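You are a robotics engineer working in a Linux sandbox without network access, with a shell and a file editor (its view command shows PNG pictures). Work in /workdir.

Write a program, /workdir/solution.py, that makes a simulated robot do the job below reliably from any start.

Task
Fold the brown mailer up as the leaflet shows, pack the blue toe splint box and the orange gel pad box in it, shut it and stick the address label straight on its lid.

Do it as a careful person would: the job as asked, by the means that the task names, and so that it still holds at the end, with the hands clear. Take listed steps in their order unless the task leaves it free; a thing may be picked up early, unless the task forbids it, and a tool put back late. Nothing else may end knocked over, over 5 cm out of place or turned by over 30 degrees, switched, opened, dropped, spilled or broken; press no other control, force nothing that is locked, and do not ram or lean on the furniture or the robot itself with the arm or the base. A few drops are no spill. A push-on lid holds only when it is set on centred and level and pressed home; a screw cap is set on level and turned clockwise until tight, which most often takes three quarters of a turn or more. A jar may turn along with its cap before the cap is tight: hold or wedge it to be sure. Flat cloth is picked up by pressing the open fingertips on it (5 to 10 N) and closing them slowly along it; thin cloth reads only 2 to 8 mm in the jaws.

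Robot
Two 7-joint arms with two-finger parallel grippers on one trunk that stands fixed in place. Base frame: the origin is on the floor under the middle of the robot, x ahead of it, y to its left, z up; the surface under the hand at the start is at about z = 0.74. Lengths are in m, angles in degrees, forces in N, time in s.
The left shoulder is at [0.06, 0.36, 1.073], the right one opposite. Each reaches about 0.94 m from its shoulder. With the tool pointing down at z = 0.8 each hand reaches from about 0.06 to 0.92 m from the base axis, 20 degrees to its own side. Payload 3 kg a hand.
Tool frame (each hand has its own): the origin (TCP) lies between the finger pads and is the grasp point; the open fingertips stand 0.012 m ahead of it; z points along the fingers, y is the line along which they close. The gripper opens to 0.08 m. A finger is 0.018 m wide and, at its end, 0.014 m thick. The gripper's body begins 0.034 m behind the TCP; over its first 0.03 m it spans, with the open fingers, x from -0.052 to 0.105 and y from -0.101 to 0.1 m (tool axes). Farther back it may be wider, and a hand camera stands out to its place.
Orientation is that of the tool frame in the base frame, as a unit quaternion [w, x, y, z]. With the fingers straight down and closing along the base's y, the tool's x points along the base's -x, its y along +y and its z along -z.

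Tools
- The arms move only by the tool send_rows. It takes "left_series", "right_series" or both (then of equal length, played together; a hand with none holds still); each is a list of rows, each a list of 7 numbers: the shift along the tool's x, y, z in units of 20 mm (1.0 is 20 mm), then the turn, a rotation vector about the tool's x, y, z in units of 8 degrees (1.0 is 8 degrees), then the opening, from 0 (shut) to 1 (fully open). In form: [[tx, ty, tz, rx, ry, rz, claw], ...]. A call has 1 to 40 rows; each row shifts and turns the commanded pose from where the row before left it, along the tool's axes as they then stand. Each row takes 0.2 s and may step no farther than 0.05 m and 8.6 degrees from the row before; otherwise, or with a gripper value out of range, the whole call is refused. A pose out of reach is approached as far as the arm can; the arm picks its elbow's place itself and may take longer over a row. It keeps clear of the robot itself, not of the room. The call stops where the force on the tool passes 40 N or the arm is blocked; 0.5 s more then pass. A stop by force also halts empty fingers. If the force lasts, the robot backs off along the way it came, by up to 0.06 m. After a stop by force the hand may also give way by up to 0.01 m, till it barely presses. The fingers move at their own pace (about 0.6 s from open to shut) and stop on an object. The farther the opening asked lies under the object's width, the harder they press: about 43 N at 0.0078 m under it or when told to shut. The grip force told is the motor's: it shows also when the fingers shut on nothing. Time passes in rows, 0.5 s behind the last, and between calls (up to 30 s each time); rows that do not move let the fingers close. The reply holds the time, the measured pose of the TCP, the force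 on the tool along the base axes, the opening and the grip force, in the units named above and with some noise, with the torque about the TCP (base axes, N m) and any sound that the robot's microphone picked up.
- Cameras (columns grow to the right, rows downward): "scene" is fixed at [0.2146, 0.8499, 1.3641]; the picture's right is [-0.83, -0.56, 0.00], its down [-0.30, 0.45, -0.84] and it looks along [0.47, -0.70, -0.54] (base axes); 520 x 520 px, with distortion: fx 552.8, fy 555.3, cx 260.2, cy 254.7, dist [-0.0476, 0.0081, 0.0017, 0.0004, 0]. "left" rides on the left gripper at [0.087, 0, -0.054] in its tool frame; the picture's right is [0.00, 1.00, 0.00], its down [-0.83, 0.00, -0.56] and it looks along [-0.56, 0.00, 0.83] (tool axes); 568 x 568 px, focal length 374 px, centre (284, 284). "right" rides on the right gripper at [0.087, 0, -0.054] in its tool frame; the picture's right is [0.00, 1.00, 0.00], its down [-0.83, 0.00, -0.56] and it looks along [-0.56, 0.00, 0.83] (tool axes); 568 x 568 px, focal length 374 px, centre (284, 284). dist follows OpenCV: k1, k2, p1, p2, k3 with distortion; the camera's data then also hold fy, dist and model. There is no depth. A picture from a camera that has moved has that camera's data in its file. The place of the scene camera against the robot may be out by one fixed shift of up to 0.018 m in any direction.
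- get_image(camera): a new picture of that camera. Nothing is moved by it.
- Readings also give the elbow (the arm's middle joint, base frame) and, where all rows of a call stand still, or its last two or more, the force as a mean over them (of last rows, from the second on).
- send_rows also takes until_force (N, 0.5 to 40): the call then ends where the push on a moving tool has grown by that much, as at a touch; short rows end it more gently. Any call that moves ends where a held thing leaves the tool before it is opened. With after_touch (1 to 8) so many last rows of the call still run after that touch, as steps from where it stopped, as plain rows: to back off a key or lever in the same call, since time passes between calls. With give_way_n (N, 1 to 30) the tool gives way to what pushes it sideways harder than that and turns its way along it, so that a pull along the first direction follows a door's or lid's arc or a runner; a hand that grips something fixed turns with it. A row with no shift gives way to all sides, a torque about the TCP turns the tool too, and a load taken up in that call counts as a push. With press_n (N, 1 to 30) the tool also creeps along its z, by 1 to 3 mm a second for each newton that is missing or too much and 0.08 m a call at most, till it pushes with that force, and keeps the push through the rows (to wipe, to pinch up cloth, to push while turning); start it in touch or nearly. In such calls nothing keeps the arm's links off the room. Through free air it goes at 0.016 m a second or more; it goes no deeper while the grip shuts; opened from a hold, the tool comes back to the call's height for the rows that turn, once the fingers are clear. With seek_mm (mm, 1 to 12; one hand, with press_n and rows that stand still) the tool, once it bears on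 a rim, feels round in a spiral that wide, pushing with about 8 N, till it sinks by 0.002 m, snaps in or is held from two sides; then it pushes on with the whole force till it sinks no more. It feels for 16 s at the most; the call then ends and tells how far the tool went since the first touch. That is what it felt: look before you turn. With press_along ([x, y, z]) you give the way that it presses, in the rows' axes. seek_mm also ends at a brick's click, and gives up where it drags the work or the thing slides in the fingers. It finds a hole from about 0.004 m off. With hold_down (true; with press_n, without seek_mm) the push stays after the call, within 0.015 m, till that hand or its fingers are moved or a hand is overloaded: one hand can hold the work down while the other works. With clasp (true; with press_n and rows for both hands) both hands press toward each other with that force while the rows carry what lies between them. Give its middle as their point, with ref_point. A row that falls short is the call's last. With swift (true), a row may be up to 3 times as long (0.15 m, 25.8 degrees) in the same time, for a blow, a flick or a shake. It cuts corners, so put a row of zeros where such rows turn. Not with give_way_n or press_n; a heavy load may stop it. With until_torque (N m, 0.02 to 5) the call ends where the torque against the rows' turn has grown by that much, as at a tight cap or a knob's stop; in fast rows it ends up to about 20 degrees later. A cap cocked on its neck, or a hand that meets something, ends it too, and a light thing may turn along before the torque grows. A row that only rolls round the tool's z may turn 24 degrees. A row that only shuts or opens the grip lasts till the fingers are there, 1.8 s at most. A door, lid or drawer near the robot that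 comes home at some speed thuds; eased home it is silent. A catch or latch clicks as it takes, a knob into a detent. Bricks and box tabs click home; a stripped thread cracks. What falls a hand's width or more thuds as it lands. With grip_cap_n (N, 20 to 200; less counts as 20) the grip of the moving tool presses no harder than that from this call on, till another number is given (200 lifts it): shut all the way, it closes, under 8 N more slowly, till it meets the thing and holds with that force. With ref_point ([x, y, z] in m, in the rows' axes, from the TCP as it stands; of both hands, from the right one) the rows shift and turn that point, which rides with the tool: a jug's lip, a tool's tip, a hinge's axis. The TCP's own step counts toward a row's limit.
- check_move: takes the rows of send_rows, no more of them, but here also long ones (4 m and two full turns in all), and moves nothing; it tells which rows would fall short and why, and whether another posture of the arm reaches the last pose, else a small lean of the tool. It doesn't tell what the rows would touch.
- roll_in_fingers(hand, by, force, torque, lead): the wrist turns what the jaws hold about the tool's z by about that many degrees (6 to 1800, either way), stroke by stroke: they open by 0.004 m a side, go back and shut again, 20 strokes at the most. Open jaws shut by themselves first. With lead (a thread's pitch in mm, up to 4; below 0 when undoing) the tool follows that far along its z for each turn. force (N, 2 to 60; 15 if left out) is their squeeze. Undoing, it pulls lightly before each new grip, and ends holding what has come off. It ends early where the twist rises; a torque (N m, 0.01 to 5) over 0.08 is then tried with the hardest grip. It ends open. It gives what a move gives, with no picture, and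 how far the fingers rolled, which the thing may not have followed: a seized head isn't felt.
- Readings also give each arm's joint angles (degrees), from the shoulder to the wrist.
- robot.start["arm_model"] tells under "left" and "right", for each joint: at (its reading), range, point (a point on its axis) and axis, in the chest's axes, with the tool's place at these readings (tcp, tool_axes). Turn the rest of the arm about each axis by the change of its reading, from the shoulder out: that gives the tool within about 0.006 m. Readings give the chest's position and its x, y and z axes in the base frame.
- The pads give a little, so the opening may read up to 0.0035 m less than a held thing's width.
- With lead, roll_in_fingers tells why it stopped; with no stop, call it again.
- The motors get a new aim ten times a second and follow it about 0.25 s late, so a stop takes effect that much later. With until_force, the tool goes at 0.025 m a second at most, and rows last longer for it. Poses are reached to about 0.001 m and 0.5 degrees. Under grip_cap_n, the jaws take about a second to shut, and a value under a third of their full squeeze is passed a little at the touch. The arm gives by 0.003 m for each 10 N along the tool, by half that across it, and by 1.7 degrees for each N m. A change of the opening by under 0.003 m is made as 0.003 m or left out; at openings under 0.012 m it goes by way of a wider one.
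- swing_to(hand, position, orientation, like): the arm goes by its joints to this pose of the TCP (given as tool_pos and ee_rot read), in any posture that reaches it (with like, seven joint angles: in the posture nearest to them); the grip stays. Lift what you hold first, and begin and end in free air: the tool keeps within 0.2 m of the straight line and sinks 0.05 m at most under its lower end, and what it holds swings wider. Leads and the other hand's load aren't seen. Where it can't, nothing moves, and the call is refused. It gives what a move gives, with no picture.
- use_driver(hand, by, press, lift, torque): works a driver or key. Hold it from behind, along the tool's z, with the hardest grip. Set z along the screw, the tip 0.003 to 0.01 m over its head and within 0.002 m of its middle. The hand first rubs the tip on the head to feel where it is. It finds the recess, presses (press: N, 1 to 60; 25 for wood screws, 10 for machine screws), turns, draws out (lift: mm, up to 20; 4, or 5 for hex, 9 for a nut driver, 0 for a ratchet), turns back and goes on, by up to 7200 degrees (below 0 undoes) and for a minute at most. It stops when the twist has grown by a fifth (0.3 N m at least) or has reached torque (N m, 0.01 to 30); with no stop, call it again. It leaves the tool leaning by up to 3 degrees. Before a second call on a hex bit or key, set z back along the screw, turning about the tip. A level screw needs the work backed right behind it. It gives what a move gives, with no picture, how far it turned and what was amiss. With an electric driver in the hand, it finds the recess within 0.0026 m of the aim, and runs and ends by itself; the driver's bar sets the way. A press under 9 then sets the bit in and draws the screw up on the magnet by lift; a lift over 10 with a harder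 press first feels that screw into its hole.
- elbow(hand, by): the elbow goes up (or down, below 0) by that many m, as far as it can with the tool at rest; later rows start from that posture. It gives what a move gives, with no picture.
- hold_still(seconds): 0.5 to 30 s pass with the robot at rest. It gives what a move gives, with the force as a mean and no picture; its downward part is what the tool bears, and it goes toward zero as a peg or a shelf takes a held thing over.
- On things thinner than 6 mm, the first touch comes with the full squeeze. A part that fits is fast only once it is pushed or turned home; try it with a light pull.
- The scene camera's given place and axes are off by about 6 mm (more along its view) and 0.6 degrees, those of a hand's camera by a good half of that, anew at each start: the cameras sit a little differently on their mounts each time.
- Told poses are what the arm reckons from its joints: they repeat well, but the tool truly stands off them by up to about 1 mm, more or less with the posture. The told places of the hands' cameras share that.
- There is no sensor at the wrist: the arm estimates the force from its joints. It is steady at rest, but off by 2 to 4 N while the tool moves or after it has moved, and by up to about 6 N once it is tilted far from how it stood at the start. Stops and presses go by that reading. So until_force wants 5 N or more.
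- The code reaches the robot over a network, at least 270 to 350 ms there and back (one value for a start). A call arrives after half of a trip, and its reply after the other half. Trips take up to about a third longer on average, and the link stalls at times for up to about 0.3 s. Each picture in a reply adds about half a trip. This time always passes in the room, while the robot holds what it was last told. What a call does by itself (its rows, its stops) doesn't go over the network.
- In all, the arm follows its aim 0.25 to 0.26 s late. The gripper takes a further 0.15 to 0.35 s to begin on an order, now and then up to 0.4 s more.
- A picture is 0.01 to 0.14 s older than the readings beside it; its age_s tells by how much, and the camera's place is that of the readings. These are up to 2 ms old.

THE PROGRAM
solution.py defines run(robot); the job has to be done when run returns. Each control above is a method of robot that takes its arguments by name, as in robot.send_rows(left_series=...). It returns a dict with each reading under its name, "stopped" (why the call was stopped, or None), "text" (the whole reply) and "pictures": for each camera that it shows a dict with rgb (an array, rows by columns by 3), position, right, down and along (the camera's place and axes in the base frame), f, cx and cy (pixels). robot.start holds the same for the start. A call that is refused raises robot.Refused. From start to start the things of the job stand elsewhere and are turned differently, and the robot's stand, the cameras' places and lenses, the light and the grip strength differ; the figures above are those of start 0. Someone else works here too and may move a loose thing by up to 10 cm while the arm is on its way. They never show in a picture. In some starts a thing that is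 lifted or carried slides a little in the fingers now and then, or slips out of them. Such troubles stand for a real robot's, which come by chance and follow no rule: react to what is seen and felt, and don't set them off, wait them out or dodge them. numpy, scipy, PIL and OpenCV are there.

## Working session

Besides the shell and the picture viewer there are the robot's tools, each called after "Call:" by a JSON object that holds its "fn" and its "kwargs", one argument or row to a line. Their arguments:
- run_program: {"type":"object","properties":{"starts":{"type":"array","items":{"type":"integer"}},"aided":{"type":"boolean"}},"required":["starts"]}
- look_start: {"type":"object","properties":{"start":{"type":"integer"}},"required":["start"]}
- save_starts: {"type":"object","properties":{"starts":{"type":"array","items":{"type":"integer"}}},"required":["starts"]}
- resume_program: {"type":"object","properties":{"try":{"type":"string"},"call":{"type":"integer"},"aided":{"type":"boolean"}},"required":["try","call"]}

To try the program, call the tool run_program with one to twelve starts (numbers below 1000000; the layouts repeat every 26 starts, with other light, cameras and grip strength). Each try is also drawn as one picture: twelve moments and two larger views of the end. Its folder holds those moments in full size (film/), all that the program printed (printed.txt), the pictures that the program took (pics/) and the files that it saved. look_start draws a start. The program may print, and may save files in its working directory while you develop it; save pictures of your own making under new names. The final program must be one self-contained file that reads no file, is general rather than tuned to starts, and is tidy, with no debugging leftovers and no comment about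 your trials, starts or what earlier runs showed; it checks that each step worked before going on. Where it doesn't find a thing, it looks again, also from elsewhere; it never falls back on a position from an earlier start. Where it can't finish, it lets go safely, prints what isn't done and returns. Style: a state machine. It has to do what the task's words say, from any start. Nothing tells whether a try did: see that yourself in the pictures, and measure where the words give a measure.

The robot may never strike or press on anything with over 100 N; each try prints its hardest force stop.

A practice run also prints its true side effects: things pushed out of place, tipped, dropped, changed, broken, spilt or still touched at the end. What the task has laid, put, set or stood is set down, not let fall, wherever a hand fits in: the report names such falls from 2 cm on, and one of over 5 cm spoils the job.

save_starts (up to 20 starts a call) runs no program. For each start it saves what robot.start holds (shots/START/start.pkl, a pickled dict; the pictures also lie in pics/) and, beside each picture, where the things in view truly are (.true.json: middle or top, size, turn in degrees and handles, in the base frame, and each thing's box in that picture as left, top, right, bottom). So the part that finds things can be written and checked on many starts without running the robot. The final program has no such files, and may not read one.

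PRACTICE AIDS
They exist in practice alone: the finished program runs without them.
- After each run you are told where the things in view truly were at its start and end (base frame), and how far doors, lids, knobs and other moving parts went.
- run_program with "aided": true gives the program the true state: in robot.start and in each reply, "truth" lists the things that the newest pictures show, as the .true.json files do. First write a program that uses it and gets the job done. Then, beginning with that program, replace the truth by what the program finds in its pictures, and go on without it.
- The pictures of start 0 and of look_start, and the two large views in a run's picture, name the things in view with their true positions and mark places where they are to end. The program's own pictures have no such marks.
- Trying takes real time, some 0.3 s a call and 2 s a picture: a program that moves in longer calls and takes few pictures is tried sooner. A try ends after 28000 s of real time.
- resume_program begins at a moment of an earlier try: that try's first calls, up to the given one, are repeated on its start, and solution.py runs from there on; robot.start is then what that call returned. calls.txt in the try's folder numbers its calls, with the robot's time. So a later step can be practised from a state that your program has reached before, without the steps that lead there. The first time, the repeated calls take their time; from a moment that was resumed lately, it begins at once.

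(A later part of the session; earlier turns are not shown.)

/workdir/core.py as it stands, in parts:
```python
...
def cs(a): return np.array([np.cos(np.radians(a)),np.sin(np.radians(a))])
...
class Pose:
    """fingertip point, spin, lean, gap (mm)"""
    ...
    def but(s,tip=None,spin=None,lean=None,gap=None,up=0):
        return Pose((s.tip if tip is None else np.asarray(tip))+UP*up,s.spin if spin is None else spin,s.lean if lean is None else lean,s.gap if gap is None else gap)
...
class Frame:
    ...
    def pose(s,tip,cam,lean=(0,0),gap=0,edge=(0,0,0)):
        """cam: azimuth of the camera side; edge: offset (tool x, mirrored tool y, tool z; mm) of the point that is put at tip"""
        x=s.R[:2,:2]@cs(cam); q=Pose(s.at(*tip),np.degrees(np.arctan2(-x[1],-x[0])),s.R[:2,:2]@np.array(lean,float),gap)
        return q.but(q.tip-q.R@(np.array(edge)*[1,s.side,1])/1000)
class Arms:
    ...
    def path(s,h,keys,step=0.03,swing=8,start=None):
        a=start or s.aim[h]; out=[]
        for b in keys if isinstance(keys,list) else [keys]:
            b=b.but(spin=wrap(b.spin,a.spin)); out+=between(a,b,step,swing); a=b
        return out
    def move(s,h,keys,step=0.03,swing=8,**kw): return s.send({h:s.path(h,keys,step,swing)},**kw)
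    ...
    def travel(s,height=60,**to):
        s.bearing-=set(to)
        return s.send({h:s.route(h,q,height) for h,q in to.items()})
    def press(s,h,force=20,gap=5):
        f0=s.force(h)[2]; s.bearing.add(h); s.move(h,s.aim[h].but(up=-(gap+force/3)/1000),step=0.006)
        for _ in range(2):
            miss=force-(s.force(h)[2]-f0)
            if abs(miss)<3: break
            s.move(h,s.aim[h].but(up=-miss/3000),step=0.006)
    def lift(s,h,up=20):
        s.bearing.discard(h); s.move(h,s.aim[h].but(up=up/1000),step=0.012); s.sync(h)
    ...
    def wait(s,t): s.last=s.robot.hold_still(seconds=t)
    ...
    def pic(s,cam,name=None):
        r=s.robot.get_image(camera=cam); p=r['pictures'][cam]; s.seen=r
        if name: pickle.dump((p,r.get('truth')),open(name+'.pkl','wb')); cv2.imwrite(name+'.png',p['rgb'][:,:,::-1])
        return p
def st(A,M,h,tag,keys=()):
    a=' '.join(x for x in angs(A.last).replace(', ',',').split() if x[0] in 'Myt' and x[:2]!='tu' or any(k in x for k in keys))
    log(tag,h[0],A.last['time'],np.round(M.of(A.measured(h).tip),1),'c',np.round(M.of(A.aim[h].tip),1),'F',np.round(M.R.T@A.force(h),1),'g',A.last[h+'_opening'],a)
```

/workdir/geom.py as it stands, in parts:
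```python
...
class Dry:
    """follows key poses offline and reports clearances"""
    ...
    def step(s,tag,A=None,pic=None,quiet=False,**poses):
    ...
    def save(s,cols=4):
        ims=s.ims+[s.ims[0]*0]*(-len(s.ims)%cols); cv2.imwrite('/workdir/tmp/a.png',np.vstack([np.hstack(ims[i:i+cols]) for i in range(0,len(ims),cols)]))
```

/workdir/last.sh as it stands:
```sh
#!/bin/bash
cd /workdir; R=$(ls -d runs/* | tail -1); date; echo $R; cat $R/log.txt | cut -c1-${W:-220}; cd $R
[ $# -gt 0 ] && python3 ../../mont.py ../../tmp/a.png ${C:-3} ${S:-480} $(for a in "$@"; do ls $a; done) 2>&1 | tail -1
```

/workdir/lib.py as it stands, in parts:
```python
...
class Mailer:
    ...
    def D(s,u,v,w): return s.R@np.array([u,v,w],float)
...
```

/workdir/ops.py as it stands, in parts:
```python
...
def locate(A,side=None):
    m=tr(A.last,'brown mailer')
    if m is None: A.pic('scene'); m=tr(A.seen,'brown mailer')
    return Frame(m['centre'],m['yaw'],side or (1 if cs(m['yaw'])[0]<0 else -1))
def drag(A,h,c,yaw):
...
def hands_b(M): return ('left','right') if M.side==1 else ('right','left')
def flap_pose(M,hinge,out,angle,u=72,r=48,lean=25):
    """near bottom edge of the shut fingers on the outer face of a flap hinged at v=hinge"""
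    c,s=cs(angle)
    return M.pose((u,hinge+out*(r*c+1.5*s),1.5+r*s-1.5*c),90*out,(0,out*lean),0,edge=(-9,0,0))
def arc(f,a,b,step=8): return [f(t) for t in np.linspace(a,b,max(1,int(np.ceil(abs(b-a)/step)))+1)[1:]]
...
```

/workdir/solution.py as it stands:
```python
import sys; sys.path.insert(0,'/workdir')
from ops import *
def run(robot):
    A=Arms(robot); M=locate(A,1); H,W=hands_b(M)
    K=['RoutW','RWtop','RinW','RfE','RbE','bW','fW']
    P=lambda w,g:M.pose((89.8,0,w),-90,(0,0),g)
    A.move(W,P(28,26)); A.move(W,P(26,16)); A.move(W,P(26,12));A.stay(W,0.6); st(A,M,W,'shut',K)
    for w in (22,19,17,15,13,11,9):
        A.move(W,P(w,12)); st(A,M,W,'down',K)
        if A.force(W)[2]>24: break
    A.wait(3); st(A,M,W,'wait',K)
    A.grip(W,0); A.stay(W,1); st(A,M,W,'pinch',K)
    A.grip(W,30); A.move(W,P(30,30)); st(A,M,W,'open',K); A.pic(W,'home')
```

```bash
cd /workdir && cat geom.py && cat d3.py && cat rect.py && cat mont.py
```

```text
"""offline geometry: hand, arm and mailer models (mm for the hand and mailer)"""
import numpy as np, cv2, pickle
from functools import lru_cache
from scipy.spatial.transform import Rotation as Rot
from lib import rot, unit, frame, Mailer
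I3=np.eye(3)
@lru_cache(None)
def hand_boxes(gap):
    B=[]
    def box(n,x,y,z,R=I3):
        lo=np.array([x[0],y[0],z[0]],float); hi=np.array([x[1],y[1],z[1]],float); B.append((n,(lo+hi)/2,abs(hi-lo)/2,R))
    for s,n in ((1,'+'),(-1,'-')):
        g=gap/2
        box('pad'+n,(-9,9),(s*g,s*(g+14.5)),(-7,12))
        box('fing'+n,(-10,10),(s*(g+2),s*(g+20)),(-16,-7))
        box('fing'+n,(-10.5,10.5),(s*(g+2),s*(g+26)),(-35,-16))
    box('body',(-21,21),(-102,102),(-104,-34)); box('body',(-26,26),(-60,60),(-104,-40)); box('body',(-32,32),(-32,32),(-112,-80))
    box('block',(-54,-28),(-19,19),(-83,-44))
    B.append(('cam',np.array([95.,0,-66]),np.array([15.,18,13]),rot([0,1,0],-34)))
    B.append(('stalk',np.array([56.,0,-83]),np.array([32.,6,6]),rot([0,1,0],-24)))
    for a in (0,45): B.append(('wrist',np.array([0.,0,-185]),np.array([38.,38,75]),rot([0,0,1],a)))
    box('bump',(-30,30),(0,90),(-152,-112)); box('cable',(-8,8),(-106,0),(-125,-104))
    return B
@lru_cache(None)
def hand_points(gap):
    P=[];N=[]
    for n,c,h,R in hand_boxes(gap):
        st=4 if n[:3] in('pad','fin') else 9
        g=[np.linspace(-x,x,max(2,int(2*x/st)+1)) for x in h]
        X=np.stack(np.meshgrid(*g),-1).reshape(-1,3); X=X[(np.abs(X)>h-1e-6).any(1)]
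        P.append(X@R.T+c); N+=[n]*len(X)
    return np.vstack(P),np.array(N)
def hand_sdf(X,gap):
    D=[]
    for n,c,h,R in hand_boxes(gap):
        q=np.abs((X-c)@R)-h; D.append(np.linalg.norm(np.maximum(q,0),axis=1)+np.minimum(q.max(1),0))
    return np.array(D)
def G(g): return int(round(g*80))
def hand_vs_points(pose,X):
    p,R,g=pose; D=hand_sdf((X-p)@R*1000,G(g)); i=np.unravel_index(D.argmin(),D.shape)
    return D[i],hand_boxes(G(g))[i[0]][0],i[1]
def hand_world(pose):
    p,R,g=pose; P,N=hand_points(G(g)); return p+P@R.T/1000,N
def hand_hand(a,b):
    X,N=hand_world(b); d,n,i=hand_vs_points(a,X); return d,n,N[i]
def hand_table(pose,edge):
    X,N=hand_world(pose); q=np.stack([edge-X[:,0],X[:,2]-0.74],1)*1000
    d=np.linalg.norm(np.maximum(q,0),axis=1)+np.minimum(q.max(1),0); return d.min(),N[d.argmin()]
# ---- mailer: name: parent, hinge point (flat uv), outward direction, polygon (flat uv)
def mirror(P): return [(-u,v) for u,v in P]
def rect(u0,u1,v0,v1): return [(u0,v0),(u1,v0),(u1,v1),(u0,v1)]
PAN={'base':(None,None,None,rect(-93.2,93.2,-56.5,56.5)),
 'fW':('base',(0,-56.5),(0,-1),rect(-90,90,-116.5,-56.5)),'bW':('base',(0,56.5),(0,1),rect(-90,90,56.5,117.9)),
 'lid':('bW',(0,117.9),(0,1),rect(-82,82,117.9,227)),
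 'tuck':('lid',(0,227),(0,1),[(-77.5,227),(77.5,227),(77.5,263),(72,276),(60,281),(-60,281),(-72,276),(-77.5,263)])}
EAR=[(0,2.5),(47,2.5),(51,6),(51,43),(26,57.5),(0,58)]
for s,n in ((1,'R'),(-1,'L')):
    m=lambda P:[(s*u,v) for u,v in P]
    PAN[n+'fE']=('fW',(s*89.9,0),(s,0),m([(89.9+a,-56.5-b) for a,b in EAR]))
    PAN[n+'bE']=('bW',(s*89.9,0),(s,0),m([(89.9+a,56.5+b) for a,b in EAR]))
    PAN[n+'lidwing']=('lid',(s*82,0),(s,0),m([(82+a,117.9+b) for a,b in [(0,2),(10,4),(22,11),(33,22),(44,37),(50,48),(51,84),(0,104)]]))
    PAN[n+'outW']=('base',(s*93.2,0),(s,0),m(rect(93.2,154.3,-57.5,57.5)))
    PAN[n+'Wtop']=(n+'outW',(s*154.3,0),(s,0),m(rect(154.3,161.1,-54,54)))
    PAN[n+'inW']=(n+'Wtop',(s*161.1,0),(s,0),m([(161.1,-54),(220,-51),(220,-40),(222.5,-39),(222.5,-21),(220,-20),(220,20),(222.5,21),(222.5,39),(220,40),(220,51),(161.1,54)]))
def panel_frames(A):
    T={'base':(I3,np.zeros(3))}
    for n,(par,h,o,P) in PAN.items():
        if par is None: continue
        R=rot([o[1],-o[0],0],A.get(n,0)); h=np.array([*h,1.5]); Rp,tp=T[par]; T[n]=(Rp@R,tp+Rp@(h-R@h))
    return T
def flat2box(A,n,u,v,w=1.5):
    R,t=panel_frames(A)[n]; return R@np.array([u,v,w])+t
@lru_cache(None)
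def panel_pts(n):
    P=np.array(PAN[n][3],float); o=[]
    for a,b in zip(P,np.roll(P,-1,0)): o+=list(np.linspace(a,b,int(np.linalg.norm(b-a)/2)+2))
    lo,hi=P.min(0),P.max(0)
    o+=[(u,v) for u in np.arange(lo[0],hi[0],5) for v in np.arange(lo[1],hi[1],5) if cv2.pointPolygonTest(P.astype(np.float32),(float(u),float(v)),False)>0]
    return np.c_[np.array(o),np.full(len(o),1.5)]
def hand_mailer(pose,M,A,lim=6):
    out=[]
    for n,(R,t) in panel_frames(A).items():
        X=M.c+(panel_pts(n)@R.T+t)@M.R.T/1000
        D=hand_sdf((X-pose[0])@pose[1]*1000,G(pose[2])).min(1)-1.45; seen={}
        for (bn,*_),d in zip(hand_boxes(G(pose[2])),D):
            bn=bn.rstrip('+-') if pose[2]<0.05 else bn
            if d<lim: seen[bn]=min(d,seen.get(bn,99))
        out+=['%s/%s%+.0f'%(bn,n,d) for bn,d in seen.items()]
    return out
# ---- arms
AM=pickle.load(open('/workdir/shots/0/start.pkl','rb'))['arm_model']; CH=np.array([0,0,1.073])
class Arm:
    def __init__(s,h):
        m=AM[h]; s.q0=np.radians(m['at']); s.lim=np.radians(m['range']); s.pt=np.array(m['point'])+CH; s.ax=np.array([unit(a) for a in m['axis']])
        s.tcp=np.array(m['tcp'])+CH; s.R=Rot.from_matrix(np.array(m['tool_axes']).T).as_matrix()
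    def fk(s,q):
        R=I3; t=np.zeros(3); P=[];A=[]
        Q=Rot.from_rotvec(s.ax*(q-s.q0)[:,None]).as_matrix()
        for i in range(7):
            P.append(R@s.pt[i]+t); A.append(R@s.ax[i]); t=t+R@(s.pt[i]-Q[i]@s.pt[i]); R=R@Q[i]
        return R@s.tcp+t,R@s.R,np.array(P),np.array(A)
    def ik(s,p,R,q,it=40):
        q=q.copy(); mid=s.lim.mean(1); half=(s.lim[:,1]-s.lim[:,0])/2
        for k in range(it):
            x,Q,P,A=s.fk(q); e=np.r_[p-x,0.3*Rot.from_matrix(R@Q.T).as_rotvec()]
            if np.linalg.norm(e)<2e-4 and k>1: break
            J=np.vstack([np.cross(A,x-P).T,0.3*A.T]); Jp=J.T@np.linalg.inv(J@J.T+2e-4*np.eye(6))
            z=(q-mid)/half; g=-0.3*z**7; g[2]-=0.03*q[2]
            dq=Jp@e+((np.eye(7)-Jp@J)@g if k<it-10 else 0); dq*=min(1,0.3/np.abs(dq).max()); q=np.clip(q+dq,s.lim[:,0],s.lim[:,1])
        return q,np.linalg.norm(e)*1000
    def caps(s,q):
        x,Q,P,A=s.fk(q); w=P[4]; j7=x-Q[:,2]*0.207; e=P[3]
        return [(P[0],e,0.075),(e,e*.35+w*.65,0.075),(e*.35+w*.65,w,0.06),(w-A[5]*0.03,w+A[5]*0.03,0.06),(w,j7,0.052)]
ARM={h:Arm(h) for h in('left','right')}
def caps_pts(c): return np.vstack([np.c_[np.linspace(a,b,8),np.full(8,r)] for a,b,r in c])
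def arm_arm(qs,poses):
    C={h:caps_pts(ARM[h].caps(qs[h])) for h in qs}; a,b=C['left'],C['right']
    d=(np.linalg.norm(a[:,None,:3]-b[None,:,:3],axis=2)-a[:,None,3]-b[None,:,3]).min()*1000
    for h,o in(('left','right'),('right','left')):
        p,R,g=poses[h]; d=min(d,(hand_sdf((C[o][:,:3]-p)@R*1000,G(g)).min(0)-C[o][:,3]*1000).min())
    return d
def arm_table(h,q,edge):
    C=caps_pts(ARM[h].caps(q))[8:]; return (C[:,2]-C[:,3]-0.74).min()*1000
def draw(M,A,poses,edge=0.4,qs=None,view=(-60,25),size=480,span=0.55,centre=(0,20,70),extra=()):
    az,el=np.radians(view); a=-(M.R@np.array([np.cos(el)*np.cos(az),np.cos(el)*np.sin(az),np.sin(el)])); r=unit(np.cross(a,[0,0,1])); d=np.cross(a,r); c=M.P(*centre)
    F=[]
    def quad(P,col,sub=4):
        P=np.array(P)
        if len(P)==4 and sub>1:
            t=np.linspace(0,1,sub+1); g=lambda i,j:(P[0]*(1-t[i])+P[1]*t[i])*(1-t[j])+(P[3]*(1-t[i])+P[2]*t[i])*t[j]
            for i in range(sub):
                for j in range(sub): F.append((np.array([g(i,j),g(i+1,j),g(i+1,j+1),g(i,j+1)]),col,0))
        else: F.append((P,col,1))
    for n,(R,t) in panel_frames(A).items():
        P=np.array(PAN[n][3]); quad(M.c+(np.c_[P,np.full(len(P),1.5)]@R.T+t)@M.R.T/1000,(90,160,210) if n in('base','lid') or 'out' in n else (70,130,190) if n[-1]=='E' or 'wing' in n else (120,185,225))
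    for h,(p,R,g) in poses.items():
        for n,cc,hh,Q in hand_boxes(G(g)):
            for ax in range(3):
                for sg in(-1,1):
                    o=[k for k in range(3) if k!=ax]; X=np.zeros((4,3)); X[:,ax]=sg; X[:,o]=[(-1,-1),(1,-1),(1,1),(-1,1)]
                    quad(p+((X*hh)@Q.T+cc)@R.T/1000,(60,60,60) if n[:3] in('pad','cam','blo','sta') else (230,200,200) if h=='left' else (200,230,200),3 if hh.max()>30 else 1)
    im=np.full((size,size,3),255,np.uint8); pr=lambda P:np.int32(np.c_[(P-c)@r,(P-c)@d]/span*size+size/2)
    cv2.fillPoly(im,[pr(np.array([[edge,-.6,.74],[edge,.7,.74],[1.1,.7,.74],[1.1,-.6,.74]]))],(225,225,225))
    for P,col,ol in sorted(F,key=lambda f:-(f[0].mean(0)@a)):
        n=np.cross(P[1]-P[0],P[2]-P[0]); k=0.6+0.4*abs(unit(n+1e-12)@unit([.3,.5,.8])); cv2.fillPoly(im,[pr(P)],tuple(float(x*k) for x in col))
        if ol: cv2.polylines(im,[pr(P)],True,(0,0,0),1)
    for h,q in (qs or {}).items():
        for p0,p1,rr in ARM[h].caps(q): u=pr(np.array([p0,p1])); cv2.line(im,tuple(map(int,u[0])),tuple(map(int,u[1])),(255,0,0) if h=='left' else (0,160,0),2)
    return im
class Dry:
    """follows key poses offline and reports clearances"""
    def __init__(s,M,edge):
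        s.M=M; s.edge=edge; s.q={h:ARM[h].q0.copy() for h in ARM}; s.pose={h:(*ARM[h].fk(s.q[h])[:2],1) for h in ARM}; s.A={}; s.ims=[]
    def step(s,tag,A=None,pic=None,quiet=False,**poses):
        s.A.update(A or {}); o=[]
        for h,(p,R,g) in poses.items():
            p0,R0,_=s.pose[h]; rv=Rot.from_matrix(R0.T@R).as_rotvec(); n=int(max(np.linalg.norm(p-p0)/0.04,np.linalg.norm(rv)/0.15))+1
            for k in range(1,n+1): s.q[h],e=ARM[h].ik(p0+(p-p0)*k/n,R0@Rot.from_rotvec(rv*k/n).as_matrix(),s.q[h])
            s.pose[h]=(p,R,g)
            if e>1: o.append('%s UNREACHED %.0f'%(h[0],e))
        d,a,b=hand_hand(s.pose['left'],s.pose['right'])
        if d<25: o.append('HH %s/%s %.0f'%(a,b,d))
        d=arm_arm(s.q,s.pose)
        if d<25: o.append('AA %.0f'%d)
        for h in ARM:
            c=hand_mailer(s.pose[h],s.M,s.A); d,n=hand_table(s.pose[h],s.edge)
            if d<6 and not(n[:3]=='pad' and d>1): c.append('%s/table%+.0f'%(n,d))
            if arm_table(h,s.q[h],s.edge)<10: c.append('ARM LOW')
            if c or h in poses: o.append(h[0].upper()+':'+' '.join(c)+(' J'+','.join('%.0f'%x for x in np.degrees(s.q[h])) if h in poses and not quiet else ''))
        print(tag,' | '.join(o))
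        if pic:
            im=draw(s.M,s.A,s.pose,s.edge,s.q,view=pic); cv2.putText(im,str(tag),(3,14),0,0.5,(0,0,255)); s.ims.append(im)
    def save(s,cols=4):
        ims=s.ims+[s.ims[0]*0]*(-len(s.ims)%cols); cv2.imwrite('/workdir/tmp/a.png',np.vstack([np.hstack(ims[i:i+cols]) for i in range(0,len(ims),cols)]))
from geom import *; import lib
from ops import *
M=Frame([0.47,0.11],-90,1); LM=lib.Mailer(M.c,M.yaw)
def dist(q,A,n):
    R,t=panel_frames(A)[n]; X=LM.c+(panel_pts(n)@R.T+t)@LM.R.T/1000
    D=hand_sdf((X-q.p)@q.R*1000,0).min(0); i=D.argmin(); return D[i]-1.45,panel_pts(n)[i]
for out,n in ((1,'RbE'),(-1,'RfE')):
    for t,R,w in ((-17,54,34),(0,52,33),(25,47,31),(50,42,29),(75,37,27),(100,33,26),(125,31,26),(145,30,26),(160,30,26),(170,30,26)):
        if out<0 and t<0: continue
        A={'bW':82,'fW':85,'lid':-59,n:t}
        c,s=cs(t); d=np.array([c,-out*s]); nn=np.array([s,out*c])
        for k in np.arange(45,0,-0.5):
            p=np.array([89.9,out*60.5])+R*d+nn*k; q=M.pose((*p,w),90,(0,-10*(out>0)),0); dd,pt=dist(q,A,n)
            if dd<0: break
        print(n,t,np.round(p),w,'contact r,h',round(pt[0]-89.9),round(abs(pt[1])-56.5),hand_mailer(q.t(),LM,A))
import numpy as np, cv2, pickle
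def project(p,X):
    d=X-np.asarray(p['position']); z=d@np.asarray(p['along']); x=d@np.asarray(p['right'])/z; y=d@np.asarray(p['down'])/z
    if 'dist' in p:
        k1,k2,p1,p2,k3=p['dist']; r=x*x+y*y; k=1+k1*r+k2*r*r+k3*r**3
        x,y=x*k+2*p1*x*y+p2*(r+2*x*x),y*k+p1*(r+2*y*y)+2*p2*x*y
    u=p['f']*x+p['cx']; v=p.get('fy',p['f'])*y+p['cy']
    u=np.where(z>0.01,u,-1e4)
    return np.stack([u,v],-1)
def rect(p,c,yaw,ur,vr,res,z):
    a=np.radians(yaw); U,V=np.meshgrid(np.arange(ur[0],ur[1],res),np.arange(vr[1],vr[0],-res))
    X=np.stack([c[0]+U*np.cos(a)-V*np.sin(a),c[1]+U*np.sin(a)+V*np.cos(a),np.full_like(U,z)],-1)
    m=(project(p,X)-0.5).astype(np.float32)
    return cv2.remap(p['rgb'],m[...,0],m[...,1],cv2.INTER_CUBIC)
import sys
from PIL import Image, ImageDraw
# mont.py out cols size files...
out,cols,size=sys.argv[1],int(sys.argv[2]),int(sys.argv[3]); fs=sys.argv[4:]
rows=(len(fs)+cols-1)//cols
W=Image.new('RGB',(cols*size,rows*size))
for i,f in enumerate(fs):
    im=Image.open(f).convert('RGB'); k=size/max(im.size); im=im.resize((int(im.width*k),int(im.height*k)),Image.LANCZOS)
    d=ImageDraw.Draw(im); t='/'.join(f.split('/')[-2:]); d.rectangle([0,0,6*len(t)+4,12],fill='black'); d.text((2,0),t,fill='yellow')
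    W.paste(im,((i%cols)*size,(i//cols)*size))
W.save(out)
```

View /workdir/start0/pics/000_scene.png

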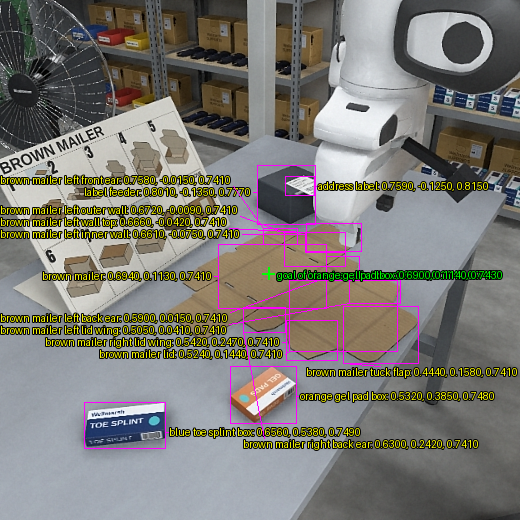

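```bash
cd /workdir && ls runs/032_start8 runs/032_start8/film runs/032_start8/pics | head -60; cat shots/8/pics/*scene.true.json | python3 -c "
import json,sys
d=json.load(sys.stdin)
for t in (d if isinstance(d,list) else d.get('things',d)): print(json.dumps(t)[:420])
"
```

```text
runs/032_start8:
calls.txt
film
film.png
home.pkl
home.png
log.txt
pics
printed.txt
solution.py

runs/032_start8/film:
00_244s.png
01_244s.png
02_259s.png
03_259s.png
04_277s.png
05_277s.png
06_294s.png
07_294s.png
08_310s.png
09_310s.png
10_322s.png
11_322s.png

runs/032_start8/pics:
133_right.json
133_right.png
150_right.json
150_right.png
{"name": "brown mailer", "centre": [0.62, 0.112, 0.741], "size": [0.186, 0.113, 0.003], "yaw": -167.0, "tilt": 0, "foot_top_z": [0.74, 0.743], "box": [221, 241, 237, 277]}
{"name": "blue toe splint box", "centre": [0.563, 0.429, 0.749], "size": [0.105, 0.048, 0.018], "yaw": 107.0, "tilt": 0, "foot_top_z": [0.74, 0.758], "box": [206, 348, 235, 393]}
{"name": "brown mailer inside", "top": [0.621, 0.108, 0.743], "size": [0.142, 0.086], "yaw": -167.0}
{"name": "orange gel pad box", "centre": [0.801, 0.289, 0.748], "size": [0.085, 0.05, 0.017], "yaw": 56.0, "tilt": 0, "foot_top_z": [0.74, 0.757], "box": [149, 271, 187, 302]}
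{"name": "address label", "centre": [0.601, -0.273, 0.815], "size": [0.06, 0.08, 0.0], "yaw": -103.0, "tilt": 0, "foot_top_z": [0.815, 0.816], "box": [312, 142, 346, 168]}
{"name": "label feeder", "centre": [0.643, -0.282, 0.777], "size": [0.12, 0.118, 0.075], "yaw": -103.0, "tilt": 0, "foot_top_z": [0.74, 0.815], "box": [288, 127, 344, 183]}
{"name": "brown mailer right lid wing", "centre": [0.556, -0.08, 0.741], "handles": [[0.538, -0.096, 0.741]], "moves": "turns", "axis": [-0.22, 0.98, 0.0], "pivot": [0.577, -0.073, 0.741], "now": 0.0, "shut_open": [90.0, 0.0]}
{"name": "brown mailer tuck flap", "centre": [0.676, -0.136, 0.741], "handles": [[0.68, -0.154, 0.741]], "moves": "turns", "axis": [-0.98, -0.22, 0.0], "pivot": [0.67, -0.109, 0.741], "now": -0.0, "shut_open": [90.0, 0.0], "box": [256, 182, 311, 207]}
{"name": "brown mailer right front ear", "centre": [0.489, 0.17, 0.741], "handles": [[0.471, 0.162, 0.741]], "moves": "turns", "axis": [-0.22, 0.98, 0.0], "pivot": [0.513, 0.178, 0.741], "now": -0.0, "shut_open": [90.0, 0.0], "box": [283, 303, 305, 311]}
{"name": "brown mailer front wall", "centre": [0.601, 0.197, 0.741], "moves": "turns", "axis": [0.98, 0.22, 0.0], "pivot": [0.607, 0.167, 0.741], "now": 0.0, "shut_open": [90.0, 0.0], "box": [215, 275, 284, 310]}
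{"name": "brown mailer lid", "centre": [0.658, -0.056, 0.741], "moves": "turns", "axis": [-0.98, -0.22, 0.0], "pivot": [0.646, -0.003, 0.741], "now": -0.0, "shut_open": [90.0, 0.0], "box": [244, 195, 310, 236]}
{"name": "brown mailer right back ear", "centre": [0.527, 0.003, 0.741], "handles": [[0.507, 0.003, 0.741]], "moves": "turns", "axis": [-0.22, 0.98, 0.0], "pivot": [0.551, 0.007, 0.741], "now": 0.0, "shut_open": [90.0, 0.0]}
{"name": "brown mailer back wall", "centre": [0.639, 0.027, 0.741], "moves": "turns", "axis": [-0.98, -0.22, 0.0], "pivot": [0.632, 0.057, 0.741], "now": -0.0, "shut_open": [90.0, 0.0], "box": [235, 224, 292, 241]}
{"name": "brown mailer left lid wing", "centre": [0.76, -0.034, 0.741], "handles": [[0.783, -0.04, 0.741]], "moves": "turns", "axis": [0.22, -0.98, 0.0], "pivot": [0.737, -0.036, 0.741], "now": 0.0, "shut_open": [90.0, 0.0], "box": [231, 197, 254, 224]}
{"name": "brown mailer left front ear", "centre": [0.713, 0.221, 0.741], "handles": [[0.733, 0.221, 0.741]], "moves": "turns", "axis": [0.22, -0.98, 0.0], "pivot": [0.688, 0.217, 0.741], "now": -0.0, "shut_open": [90.0, 0.0], "box": [199, 271, 222, 293]}
{"name": "brown mailer right outer wall", "centre": [0.499, 0.085, 0.741], "moves": "turns", "axis": [-0.22, 0.98, 0.0], "pivot": [0.529, 0.091, 0.741], "now": -0.0, "shut_open": [90.0, 0.0]}
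```

View /workdir/runs/032_start8/film.png

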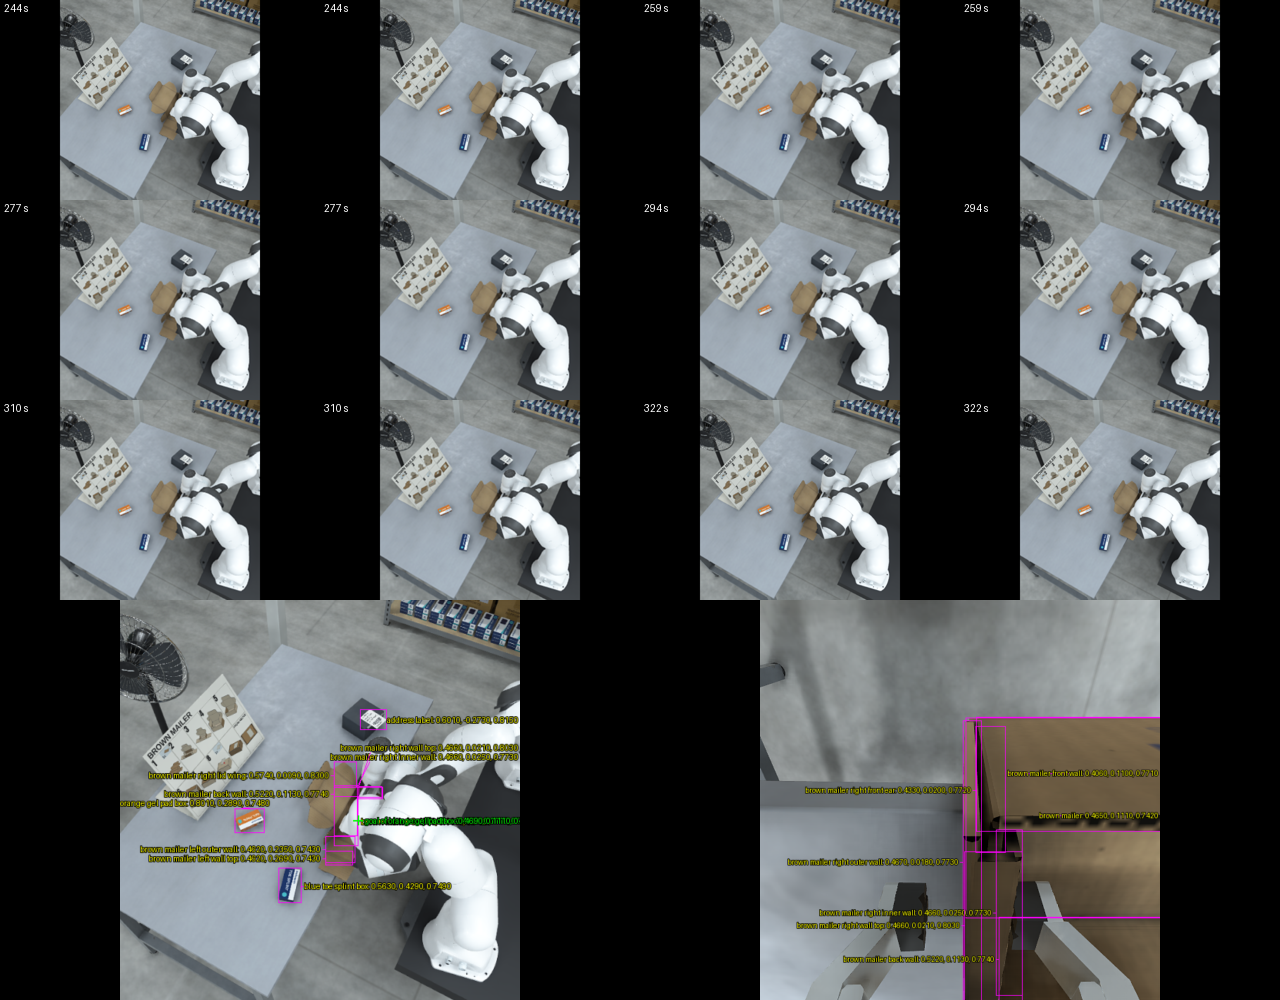

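```bash
cd /workdir && ls tmp pics | head -80; ls runs; cat runs/028_start8/solution.py; cat runs/029_start8/solution.py
```

```text
pics:

tmp:
a.png
all_left.png
all_right.png
all_scene.png
b.png
002_start0
003_start4
004_start9
005_start9
006_start9
007_start9
008_start9
009_start9
010_start9
011_start9
012_start9
013_start9
014_start9
015_start9
016_start9
017_start9
018_start9
019_start8
020_start8
021_start8
022_start8
023_start8
024_start8
025_start8
026_start8
027_start8
028_start8
029_start8
030_start8
031_start8
032_start8
import sys; sys.path.insert(0,'/workdir')
from ops import *
def run(robot):
    A=Arms(robot)
    A.travel(right=Pose([0.42,-0.35,0.95],0))
    drag(A,'left',(0.494,0.11),180)
    tuck(A,locate(A)); back_wall(A,locate(A)); front_wall(A,locate(A))
import sys; sys.path.insert(0,'/workdir')
from ops import *
def run(robot):
    A=Arms(robot); M=locate(A,1); F,L=hands_b(M)
    A.travel(150,**{L:Pose([0.42,-0.2,0.9],90)})
    take_front(A,M); st(A,M,F,'took',['fW','bW'])
    N=Frame((0.475,0.11),-90,1); slide(A,M,N); st(A,N,F,'turned',['fW','bW'])
    ears(A,locate(A,1))
```

```bash
cd /workdir && cat >> ops.py <<'EOF'
def wing_pose(M,out,angle,r=45,lean=None,v=186):
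    c,s=cs(angle); lean=lean or (27 if out>0 else 40)
    return M.pose((out*(82+r*c+1.5*s),v,1.5+r*s-1.5*c),0,(out*lean,0),0,edge=(-9*out,0,0))
WK=['wing','tuck','lid=']
def lid_flaps(A,M,deep=160):
    F,L=hands_b(M); P=lambda t,r=44: flap_pose(M,227,1,t,u=71,r=r)
    out=M.pose((71,292,-14),90,(0,25),0,edge=(-9,0,0))
    A.travel(**{F:M.pose((-58,150,12),-90,(0,-25),80),L:out.but(up=0.03)})
    A.press(F); st(A,M,F,'hold')
    A.move(L,[out,P(-16,48)],step=0.012)
    A.move(L,arc(P,-16,40)); st(A,M,L,'40',WK)
    A.move(L,arc(P,40,deep)); st(A,M,L,'deep',WK); st(A,M,F,'   '); A.wait(10)
    A.move(L,arc(P,deep,60)); st(A,M,L,'off',WK)
    P=lambda t,r=43: wing_pose(M,1,t,r)
    out=P(-16,64)
    A.travel(80,**{L:out}); A.move(L,P(-16,45),step=0.012); st(A,M,L,'under',WK)
    A.move(L,arc(P,-16,40)); st(A,M,L,'40',WK)
    A.move(L,arc(P,40,152)); st(A,M,L,'deep',WK); st(A,M,F,'   '); A.wait(8)
    A.move(L,arc(P,152,60)); st(A,M,L,'off',WK)
    A.lift(F,15)
def far_wing(A,M):
    F,L=hands_b(M); P=lambda t,r=43: wing_pose(M,-1,t,r)
    low=lambda u,w: M.pose((u,186,w),0,(-40,0),0,edge=(9,0,0))
    A.travel(90,**{F:M.pose((145,0,14),0,(0,0),0),L:low(-150,16)})
    A.move(F,M.pose((145,0,-10),0,(0,0),0),step=0.004); st(A,M,F,'tipped',WK)
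    A.move(L,[low(-140,13.5),low(-124,13.5),low(-123.5,16)],step=0.005); st(A,M,L,'under',WK); A.pic(L,'under')
    A.move(F,M.pose((145,0,14),0,(0,0),0),step=0.006); st(A,M,F,'let',WK)
    A.travel(40,**{F:M.pose((22,112,24),0,(0,0),60)}); st(A,M,F,'over',WK)
    A.move(F,M.pose((22,112,8),0,(0,0),60),step=0.004); A.press(F); st(A,M,F,'hold',WK); st(A,M,L,'   ')
    A.move(L,arc(P,20,60)); st(A,M,L,'60',WK)
    A.move(L,arc(P,60,152)); st(A,M,L,'deep',WK); st(A,M,F,'   '); A.wait(8)
    A.move(L,arc(P,152,60)); st(A,M,L,'off',WK)
    A.lift(F,15)
EOF
cat > d4.py <<'EOF'
from geom import *; import lib
from ops import *
for edge in (0.40,0.46):
    M=Frame([edge+0.044,0.08],0,-1); LM=lib.Mailer(M.c,M.yaw); D=Dry(LM,edge)
    # side -1: near = true left
    D.step('hold',right=M.pose((-58,150,3),-90,(0,-25),80).t(),left=flap_pose(M,227,1,-16,u=71).t())
    D.step('tuck',{'tuck':160},left=flap_pose(M,227,1,160,u=71,r=44).t(),pic=(-150,30))
    D.step('n0',{'tuck':92},left=wing_pose(M,1,-16,64).t())
    for t in (40,90,120,152): D.step('n%d'%t,{'Llidwing':t},left=wing_pose(M,1,t,43).t(),pic=(150,25) if t==152 else None)
    D.step('tip',{'Llidwing':88},right=M.pose((145,0,-10),0,(0,0),0).t(),left=M.pose((-150,186,13.5),0,(-40,0),0,edge=(9,0,0)).t())
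    D.step('hold2',{'Rlidwing':20},right=M.pose((22,112,3),0,(0,0),60).t(),left=wing_pose(M,-1,20,43).t(),pic=(100,25))
    for t in (90,120,152): D.step('f%d'%t,{'Rlidwing':t},left=wing_pose(M,-1,t,43).t(),pic=(100,25) if t==152 else None)
D.save()
EOF
python3 d4.py
```

```text
hold L:pad/tuck-3 fing/tuck+1 fing+/table+4 J35,27,-35,154,88,40,-174 | R:pad+/lid-3 pad-/Rlidwing-2 pad-/table-1 J28,58,26,93,-11,15,-41
tuck HH body/block 24 | L:pad/tuck-1 J42,17,-27,157,90,31,-162 | R:pad+/lid-3 pad-/Rlidwing-2 pad-/table-1
n0 L: J134,62,-43,165,158,32,-55 | R:pad+/lid-3 pad-/Rlidwing-2 pad-/table-1
n40 L:pad/Llidwing-3 J129,51,-57,167,148,27,-65 | R:pad+/lid-3 pad-/Rlidwing-2 pad-/table-1
n90 L:pad/Llidwing+1 J123,48,-63,164,142,25,-70 | R:pad+/lid-3 pad-/Rlidwing-2 pad-/table-1
n120 L:pad/Llidwing+1 J118,50,-62,162,140,27,-70 | R:pad+/lid-3 pad-/Rlidwing-2 pad-/table-1
n152 HH body/body 9 | L:pad/Llidwing+0 J113,54,-59,158,141,30,-71 | R:pad+/lid-3 pad-/Rlidwing-2 pad-/table-1
tip L: J41,64,-44,83,39,92,-14 | R:pad/LoutW-8 pad/LWtop-1 pad/LinW+6 J75,32,-11,133,21,16,46
hold2 AA -13 | L:pad/Rlidwing-4 J44,60,-44,91,39,89,-15 | R:pad-/bW+0 pad+/lid+0 J69,48,-13,98,16,36,47
f90 AA -1 | L:pad/Rlidwing+1 J48,52,-45,103,35,85,-15 | R:pad-/bW+0 pad+/lid+0
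f120 HH cam/bump 22 | AA -7 | L:pad/Rlidwing+1 J50,49,-44,108,35,82,-16 | R:pad-/bW+0 pad+/lid+0
f152 HH cam/bump 5 | AA -20 | L:body/tuck+6 pad/Rlidwing-3 J50,49,-43,112,36,79,-16 | R:pad-/bW+0 pad+/lid+0
hold L:pad/tuck-3 fing/tuck+1 fing+/table+4 J20,27,-22,146,78,36,-165 | R:pad+/lid-3 pad-/Rlidwing-2 pad-/table-1 J26,64,27,81,-10,23,-46
tuck HH body/block 24 | L:pad/tuck-1 J26,20,-15,149,80,30,-154 | R:pad+/lid-3 pad-/Rlidwing-2 pad-/table-1
n0 L: J119,63,-50,159,151,34,-64 | R:pad+/lid-3 pad-/Rlidwing-2 pad-/table-1
n40 L:pad/Llidwing-3 J118,56,-60,161,140,31,-66 | R:pad+/lid-3 pad-/Rlidwing-2 pad-/table-1
n90 L:pad/Llidwing+1 J114,54,-64,158,133,31,-66 | R:pad+/lid-3 pad-/Rlidwing-2 pad-/table-1
n120 L:pad/Llidwing+1 J109,56,-63,154,132,31,-67 | R:pad+/lid-3 pad-/Rlidwing-2 pad-/table-1
n152 HH body/body 9 | L:pad/Llidwing+0 J104,59,-60,151,133,33,-68 | R:pad+/lid-3 pad-/Rlidwing-2 pad-/table-1
tip L: J30,73,-41,59,39,101,-9 | R:pad/LoutW-8 pad/LWtop-1 pad/LinW+6 J67,35,-9,127,17,19,44
hold2 AA -32 | L:pad/Rlidwing-4 J34,68,-40,72,37,96,-11 | R:pad-/bW+0 pad+/lid+0 J62,52,-11,89,13,40,45
f90 AA -15 | L:pad/Rlidwing+1 J40,58,-41,87,34,91,-12 | R:pad-/bW+0 pad+/lid+0
f120 HH cam/bump 22 | AA -20 | L:pad/Rlidwing+1 J42,55,-40,93,34,88,-13 | R:pad-/bW+0 pad+/lid+0
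f152 HH cam/bump 5 | AA -31 | L:body/tuck+6 pad/Rlidwing-3 J42,54,-39,97,34,84,-13 | R:pad-/bW+0 pad+/lid+0
```

```bash
cd /workdir && sed -i 's/F:M.pose((22,112,24),0,(0,0),60)/F:M.pose((16,112,26),0,(14,0),60)/; s/M.pose((22,112,8),0,(0,0),60)/M.pose((16,112,10),0,(14,0),60)/; s/lean or (27 if out>0/lean or (24 if out>0/' ops.py && cat > solution.py <<'EOF'
import sys; sys.path.insert(0,'/workdir')
from ops import *
def run(robot):
    A=Arms(robot)
    A.travel(left=Pose([0.42,0.45,0.95],0))
    drag(A,'right',(0.444,0.08),0)
    lid_flaps(A,locate(A)); far_wing(A,locate(A))
EOF
```

```text
(no output)
```

Call:
{"fn": "run_program", "kwargs": {
  "starts": [9],
  "aided": true
}}

```text
start 9: the program crashed; ended at 32 s after 15 calls; force stops 1, the hardest at 66 N; side effects: parcel lid is still touched; parcel right dust is still touched; picture: runs/033_start9/film.png
truly, at the start (base frame, m): brown mailer middle [0.536, 0.162, 0.741], turned -81.0 degrees; blue toe splint box middle [0.604, 0.457, 0.749], turned 46.0 degrees; brown mailer inside top [0.54, 0.163, 0.743], turned -81.0 degrees; orange gel pad box middle [0.804, 0.395, 0.748], turned 15.0 degrees; address label middle [0.719, -0.194, 0.815], turned -58.0 degrees; brown mailer left inner wall middle [0.507, 0.351, 0.741], turned to 0.0 degrees (shut 90.0, open 0.0); brown mailer left wall top middle [0.512, 0.318, 0.741], turned to 0.0 degrees (shut 90.0, open 0.0); brown mailer left outer wall middle [0.517, 0.285, 0.741], turned to -0.0 degrees (shut 90.0, open 0.0); brown mailer left back ear middle [0.603, 0.289, 0.741], turned to 0.0 degrees (shut 90.0, open 0.0); brown mailer left front ear middle [0.434, 0.263, 0.741], turned to -0.0 degrees (shut 90.0, open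 0.0); brown mailer right inner wall middle [0.565, -0.027, 0.741], turned to 0.0 degrees (shut 90.0, open 0.0); brown mailer right wall top middle [0.56, 0.006, 0.741], turned to 0.0 degrees (shut 90.0, open 0.0); brown mailer right outer wall middle [0.555, 0.04, 0.741], turned to -0.0 degrees (shut 90.0, open 0.0); brown mailer right back ear middle [0.638, 0.062, 0.741], turned to 0.0 degrees (shut 90.0, open 0.0); brown mailer left lid wing middle [0.691, 0.292, 0.741], turned to 0.0 degrees (shut 90.0, open 0.0); label feeder middle [0.755, -0.172, 0.777], turned -58.0 degrees
truly, at the end (base frame, m): brown mailer middle [0.448, 0.082, 0.742], turned -4.0 degrees; blue toe splint box middle [0.604, 0.457, 0.749], turned 46.0 degrees; orange gel pad box middle [0.804, 0.395, 0.748], turned 15.0 degrees; address label middle [0.719, -0.194, 0.815], turned -58.0 degrees; brown mailer right lid wing middle [0.564, 0.247, 0.741], turned to -0.0 degrees (shut 90.0, open 0.0); brown mailer lid middle [0.46, 0.254, 0.741], turned to 0.0 degrees (shut 90.0, open 0.0); brown mailer back wall middle [0.454, 0.169, 0.742], turned to -0.0 degrees (shut 90.0, open 0.0); brown mailer right back ear middle [0.568, 0.159, 0.742], turned to 0.0 degrees (shut 90.0, open 0.0); brown mailer tuck flap middle [0.466, 0.335, 0.742], turned to 0.0 degrees (shut 90.0, open 0.0); brown mailer left lid wing middle [0.356, 0.262, 0.742], turned to 0.1 degrees (shut 90.0, open 0.0); brown mailer right outer wall middle [0.571, 0.073, 0.742], turned to 0.0 degrees (shut 90.0, open 0.0); brown mailer right wall top middle [0.605, 0.07, 0.742], turned to 0.0 degrees (shut 90.0, open 0.0); brown mailer left back ear middle [0.339, 0.175, 0.742], turned to 0.1 degrees (shut 90.0, open 0.0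); brown mailer right inner wall middle [0.638, 0.068, 0.742], turned to 0.0 degrees (shut 90.0, open 0.0); brown mailer left outer wall middle [0.324, 0.091, 0.741], turned to -0.2 degrees (shut 90.0, open 0.0); brown mailer right front ear middle [0.556, -0.012, 0.742], turned to 0.0 degrees (shut 90.0, open 0.0)
truly, parts that move: brown mailer left inner wall turns from 90 (shut) to 0 (open) degrees: 0 at the start, 0 to 0 on the way, -0 at the end; brown mailer left wall top turns from 90 (shut) to 0 (open) degrees: 0 at the start, 0 to 0 on the way, -0 at the end; brown mailer left outer wall turns from 90 (shut) to 0 (open) degrees: -0 at the start, -0.2 to -0 on the way, -0.2 at the end; brown mailer left back ear turns from 90 (shut) to 0 (open) degrees: 0 at the start, 0 to 0.1 on the way, 0.1 at the end; brown mailer left front ear turns from 90 (shut) to 0 (open) degrees: -0 at the start, -0 to -0 on the way, 0 at the end; brown mailer right inner wall turns from 90 (shut) to 0 (open) degrees: 0 at the start, 0 to 0 on the way, 0 at the end; brown mailer right wall top turns from 90 (shut) to 0 (open) degrees: 0 at the start, 0 to 0 on the way, 0 at the end; brown mailer right outer wall turns from 90 (shut) to 0 (open) degrees: -0 at the start, -0 to -0 on the way, 0 at the end
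Traceback (most recent call last):
  File "solution.py", line 7, in run
    lid_flaps(A,locate(A)); far_wing(A,locate(A))
    ~~~~~~~~~^^^^^^^^^^^^^
  File "/workdir/ops.py", line 123, in lid_flaps
    A.move(L,[out,P(-16,48)],step=0.012)
    ~~~~~~^^^^^^^^^^^^^^^^^^^^^^^^^^^^^^
  File "/workdir/core.py", line 77, in move
    def move(s,h,keys,step=0.03,swing=8,**kw): return s.send({h:s.path(h,keys,step,swing)},**kw)
                                                      ~~~~~~^^^^^^^^^^^^^^^^^^^^^^^^^^^^^^^^^^^^
  File "/workdir/core.py", line 69, in send
    if 'limit' in s.last['stopped'] or not('until_force' in kw): raise Halt(s.last['stopped'])
                                                                 ^^^^^^^^^^^^^^^^^^^^^^^^^^^^^
core.Halt: stopped in row 3 (left hand): the force on the tool passed its limit at 66 N (the readings are from after the stop); the commanded pose is now the measured one
```

```bash
cd /workdir && ./last.sh
```

```text
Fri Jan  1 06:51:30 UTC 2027
runs/033_start9
drag [-92. -82.   0.] 81.0
drag [-18. -30.   0.] 55.0
drag [ -5. -11.   0.] 28.0
drag [-2. -4.  0.] 14.0
drag [-3.  0.  0.] 8.0
drag [-5.  0.  0.] 6.0
  sync right [-1.5 -1.7 -6.3]
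hold r 30.5 [-58.8 150.9   6.4] c [-58.  150.   -3.7] F [ 5.2 -3.9 16.7] g 0.0801 M[0.447,0.081,0.742] y-4 t0
STOP stopped in row 3 (left hand): the force on the tool passed its limit at 66 N (the readings
```

```bash
cd /workdir && head -8 runs/028_start8/log.txt; cat runs/033_start9/calls.txt | cut -c1-200; grep -l drag runs/*/log.txt | head -20; grep -h "^drag" runs/02[4-7]*/log.txt | head -20
```

```text
drag [-126.   -2.    0.] -13.0
drag [-11.   3.   0.] -7.0
drag [2. 0. 0.] -4.0
drag [ 2. -1.  0.] -1.0
  sync left [-1.5  3.4 -8. ]
hold l 20.3 [-11.5 150.4   6.3] c [-12.  150.   -1.8] F [ 3.2 -5.3 19.5] g 0.0799 M[0.491,0.112,0.742] y-178 t0
40 r 24.4 [ 71.6 269.6  23.8] c [ 71.  269.8  24.8] F [ 0.6  2.9 -3. ] g 0.0 M[0.492,0.112,0.742] y-179 t0 lid=2.5 tuck=38.5
deep r 28.3 [ 70.8 195.3  19.1] c [ 71.  195.9  17.7] F [-0.4  1.1  3.8] g 0.0 M[0.492,0.112,0.742] y-179 t0 lid=0 tuck=153.4
1 1.3 s send_rows
2 4.5 s send_rows
3 6.2 s send_rows
4 11.3 s send_rows
5 15.0 s send_rows
6 17.5 s send_rows
7 19.3 s send_rows
8 20.7 s send_rows
9 22.0 s send_rows
10 23.2 s send_rows
11 27.1 s send_rows
12 28.4 s send_rows
13 29.5 s send_rows
14 30.5 s send_rows
15 31.9 s send_rows
runs/008_start9/log.txt
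runs/009_start9/log.txt
runs/010_start9/log.txt
runs/020_start8/log.txt
runs/028_start8/log.txt
runs/033_start9/log.txt
```

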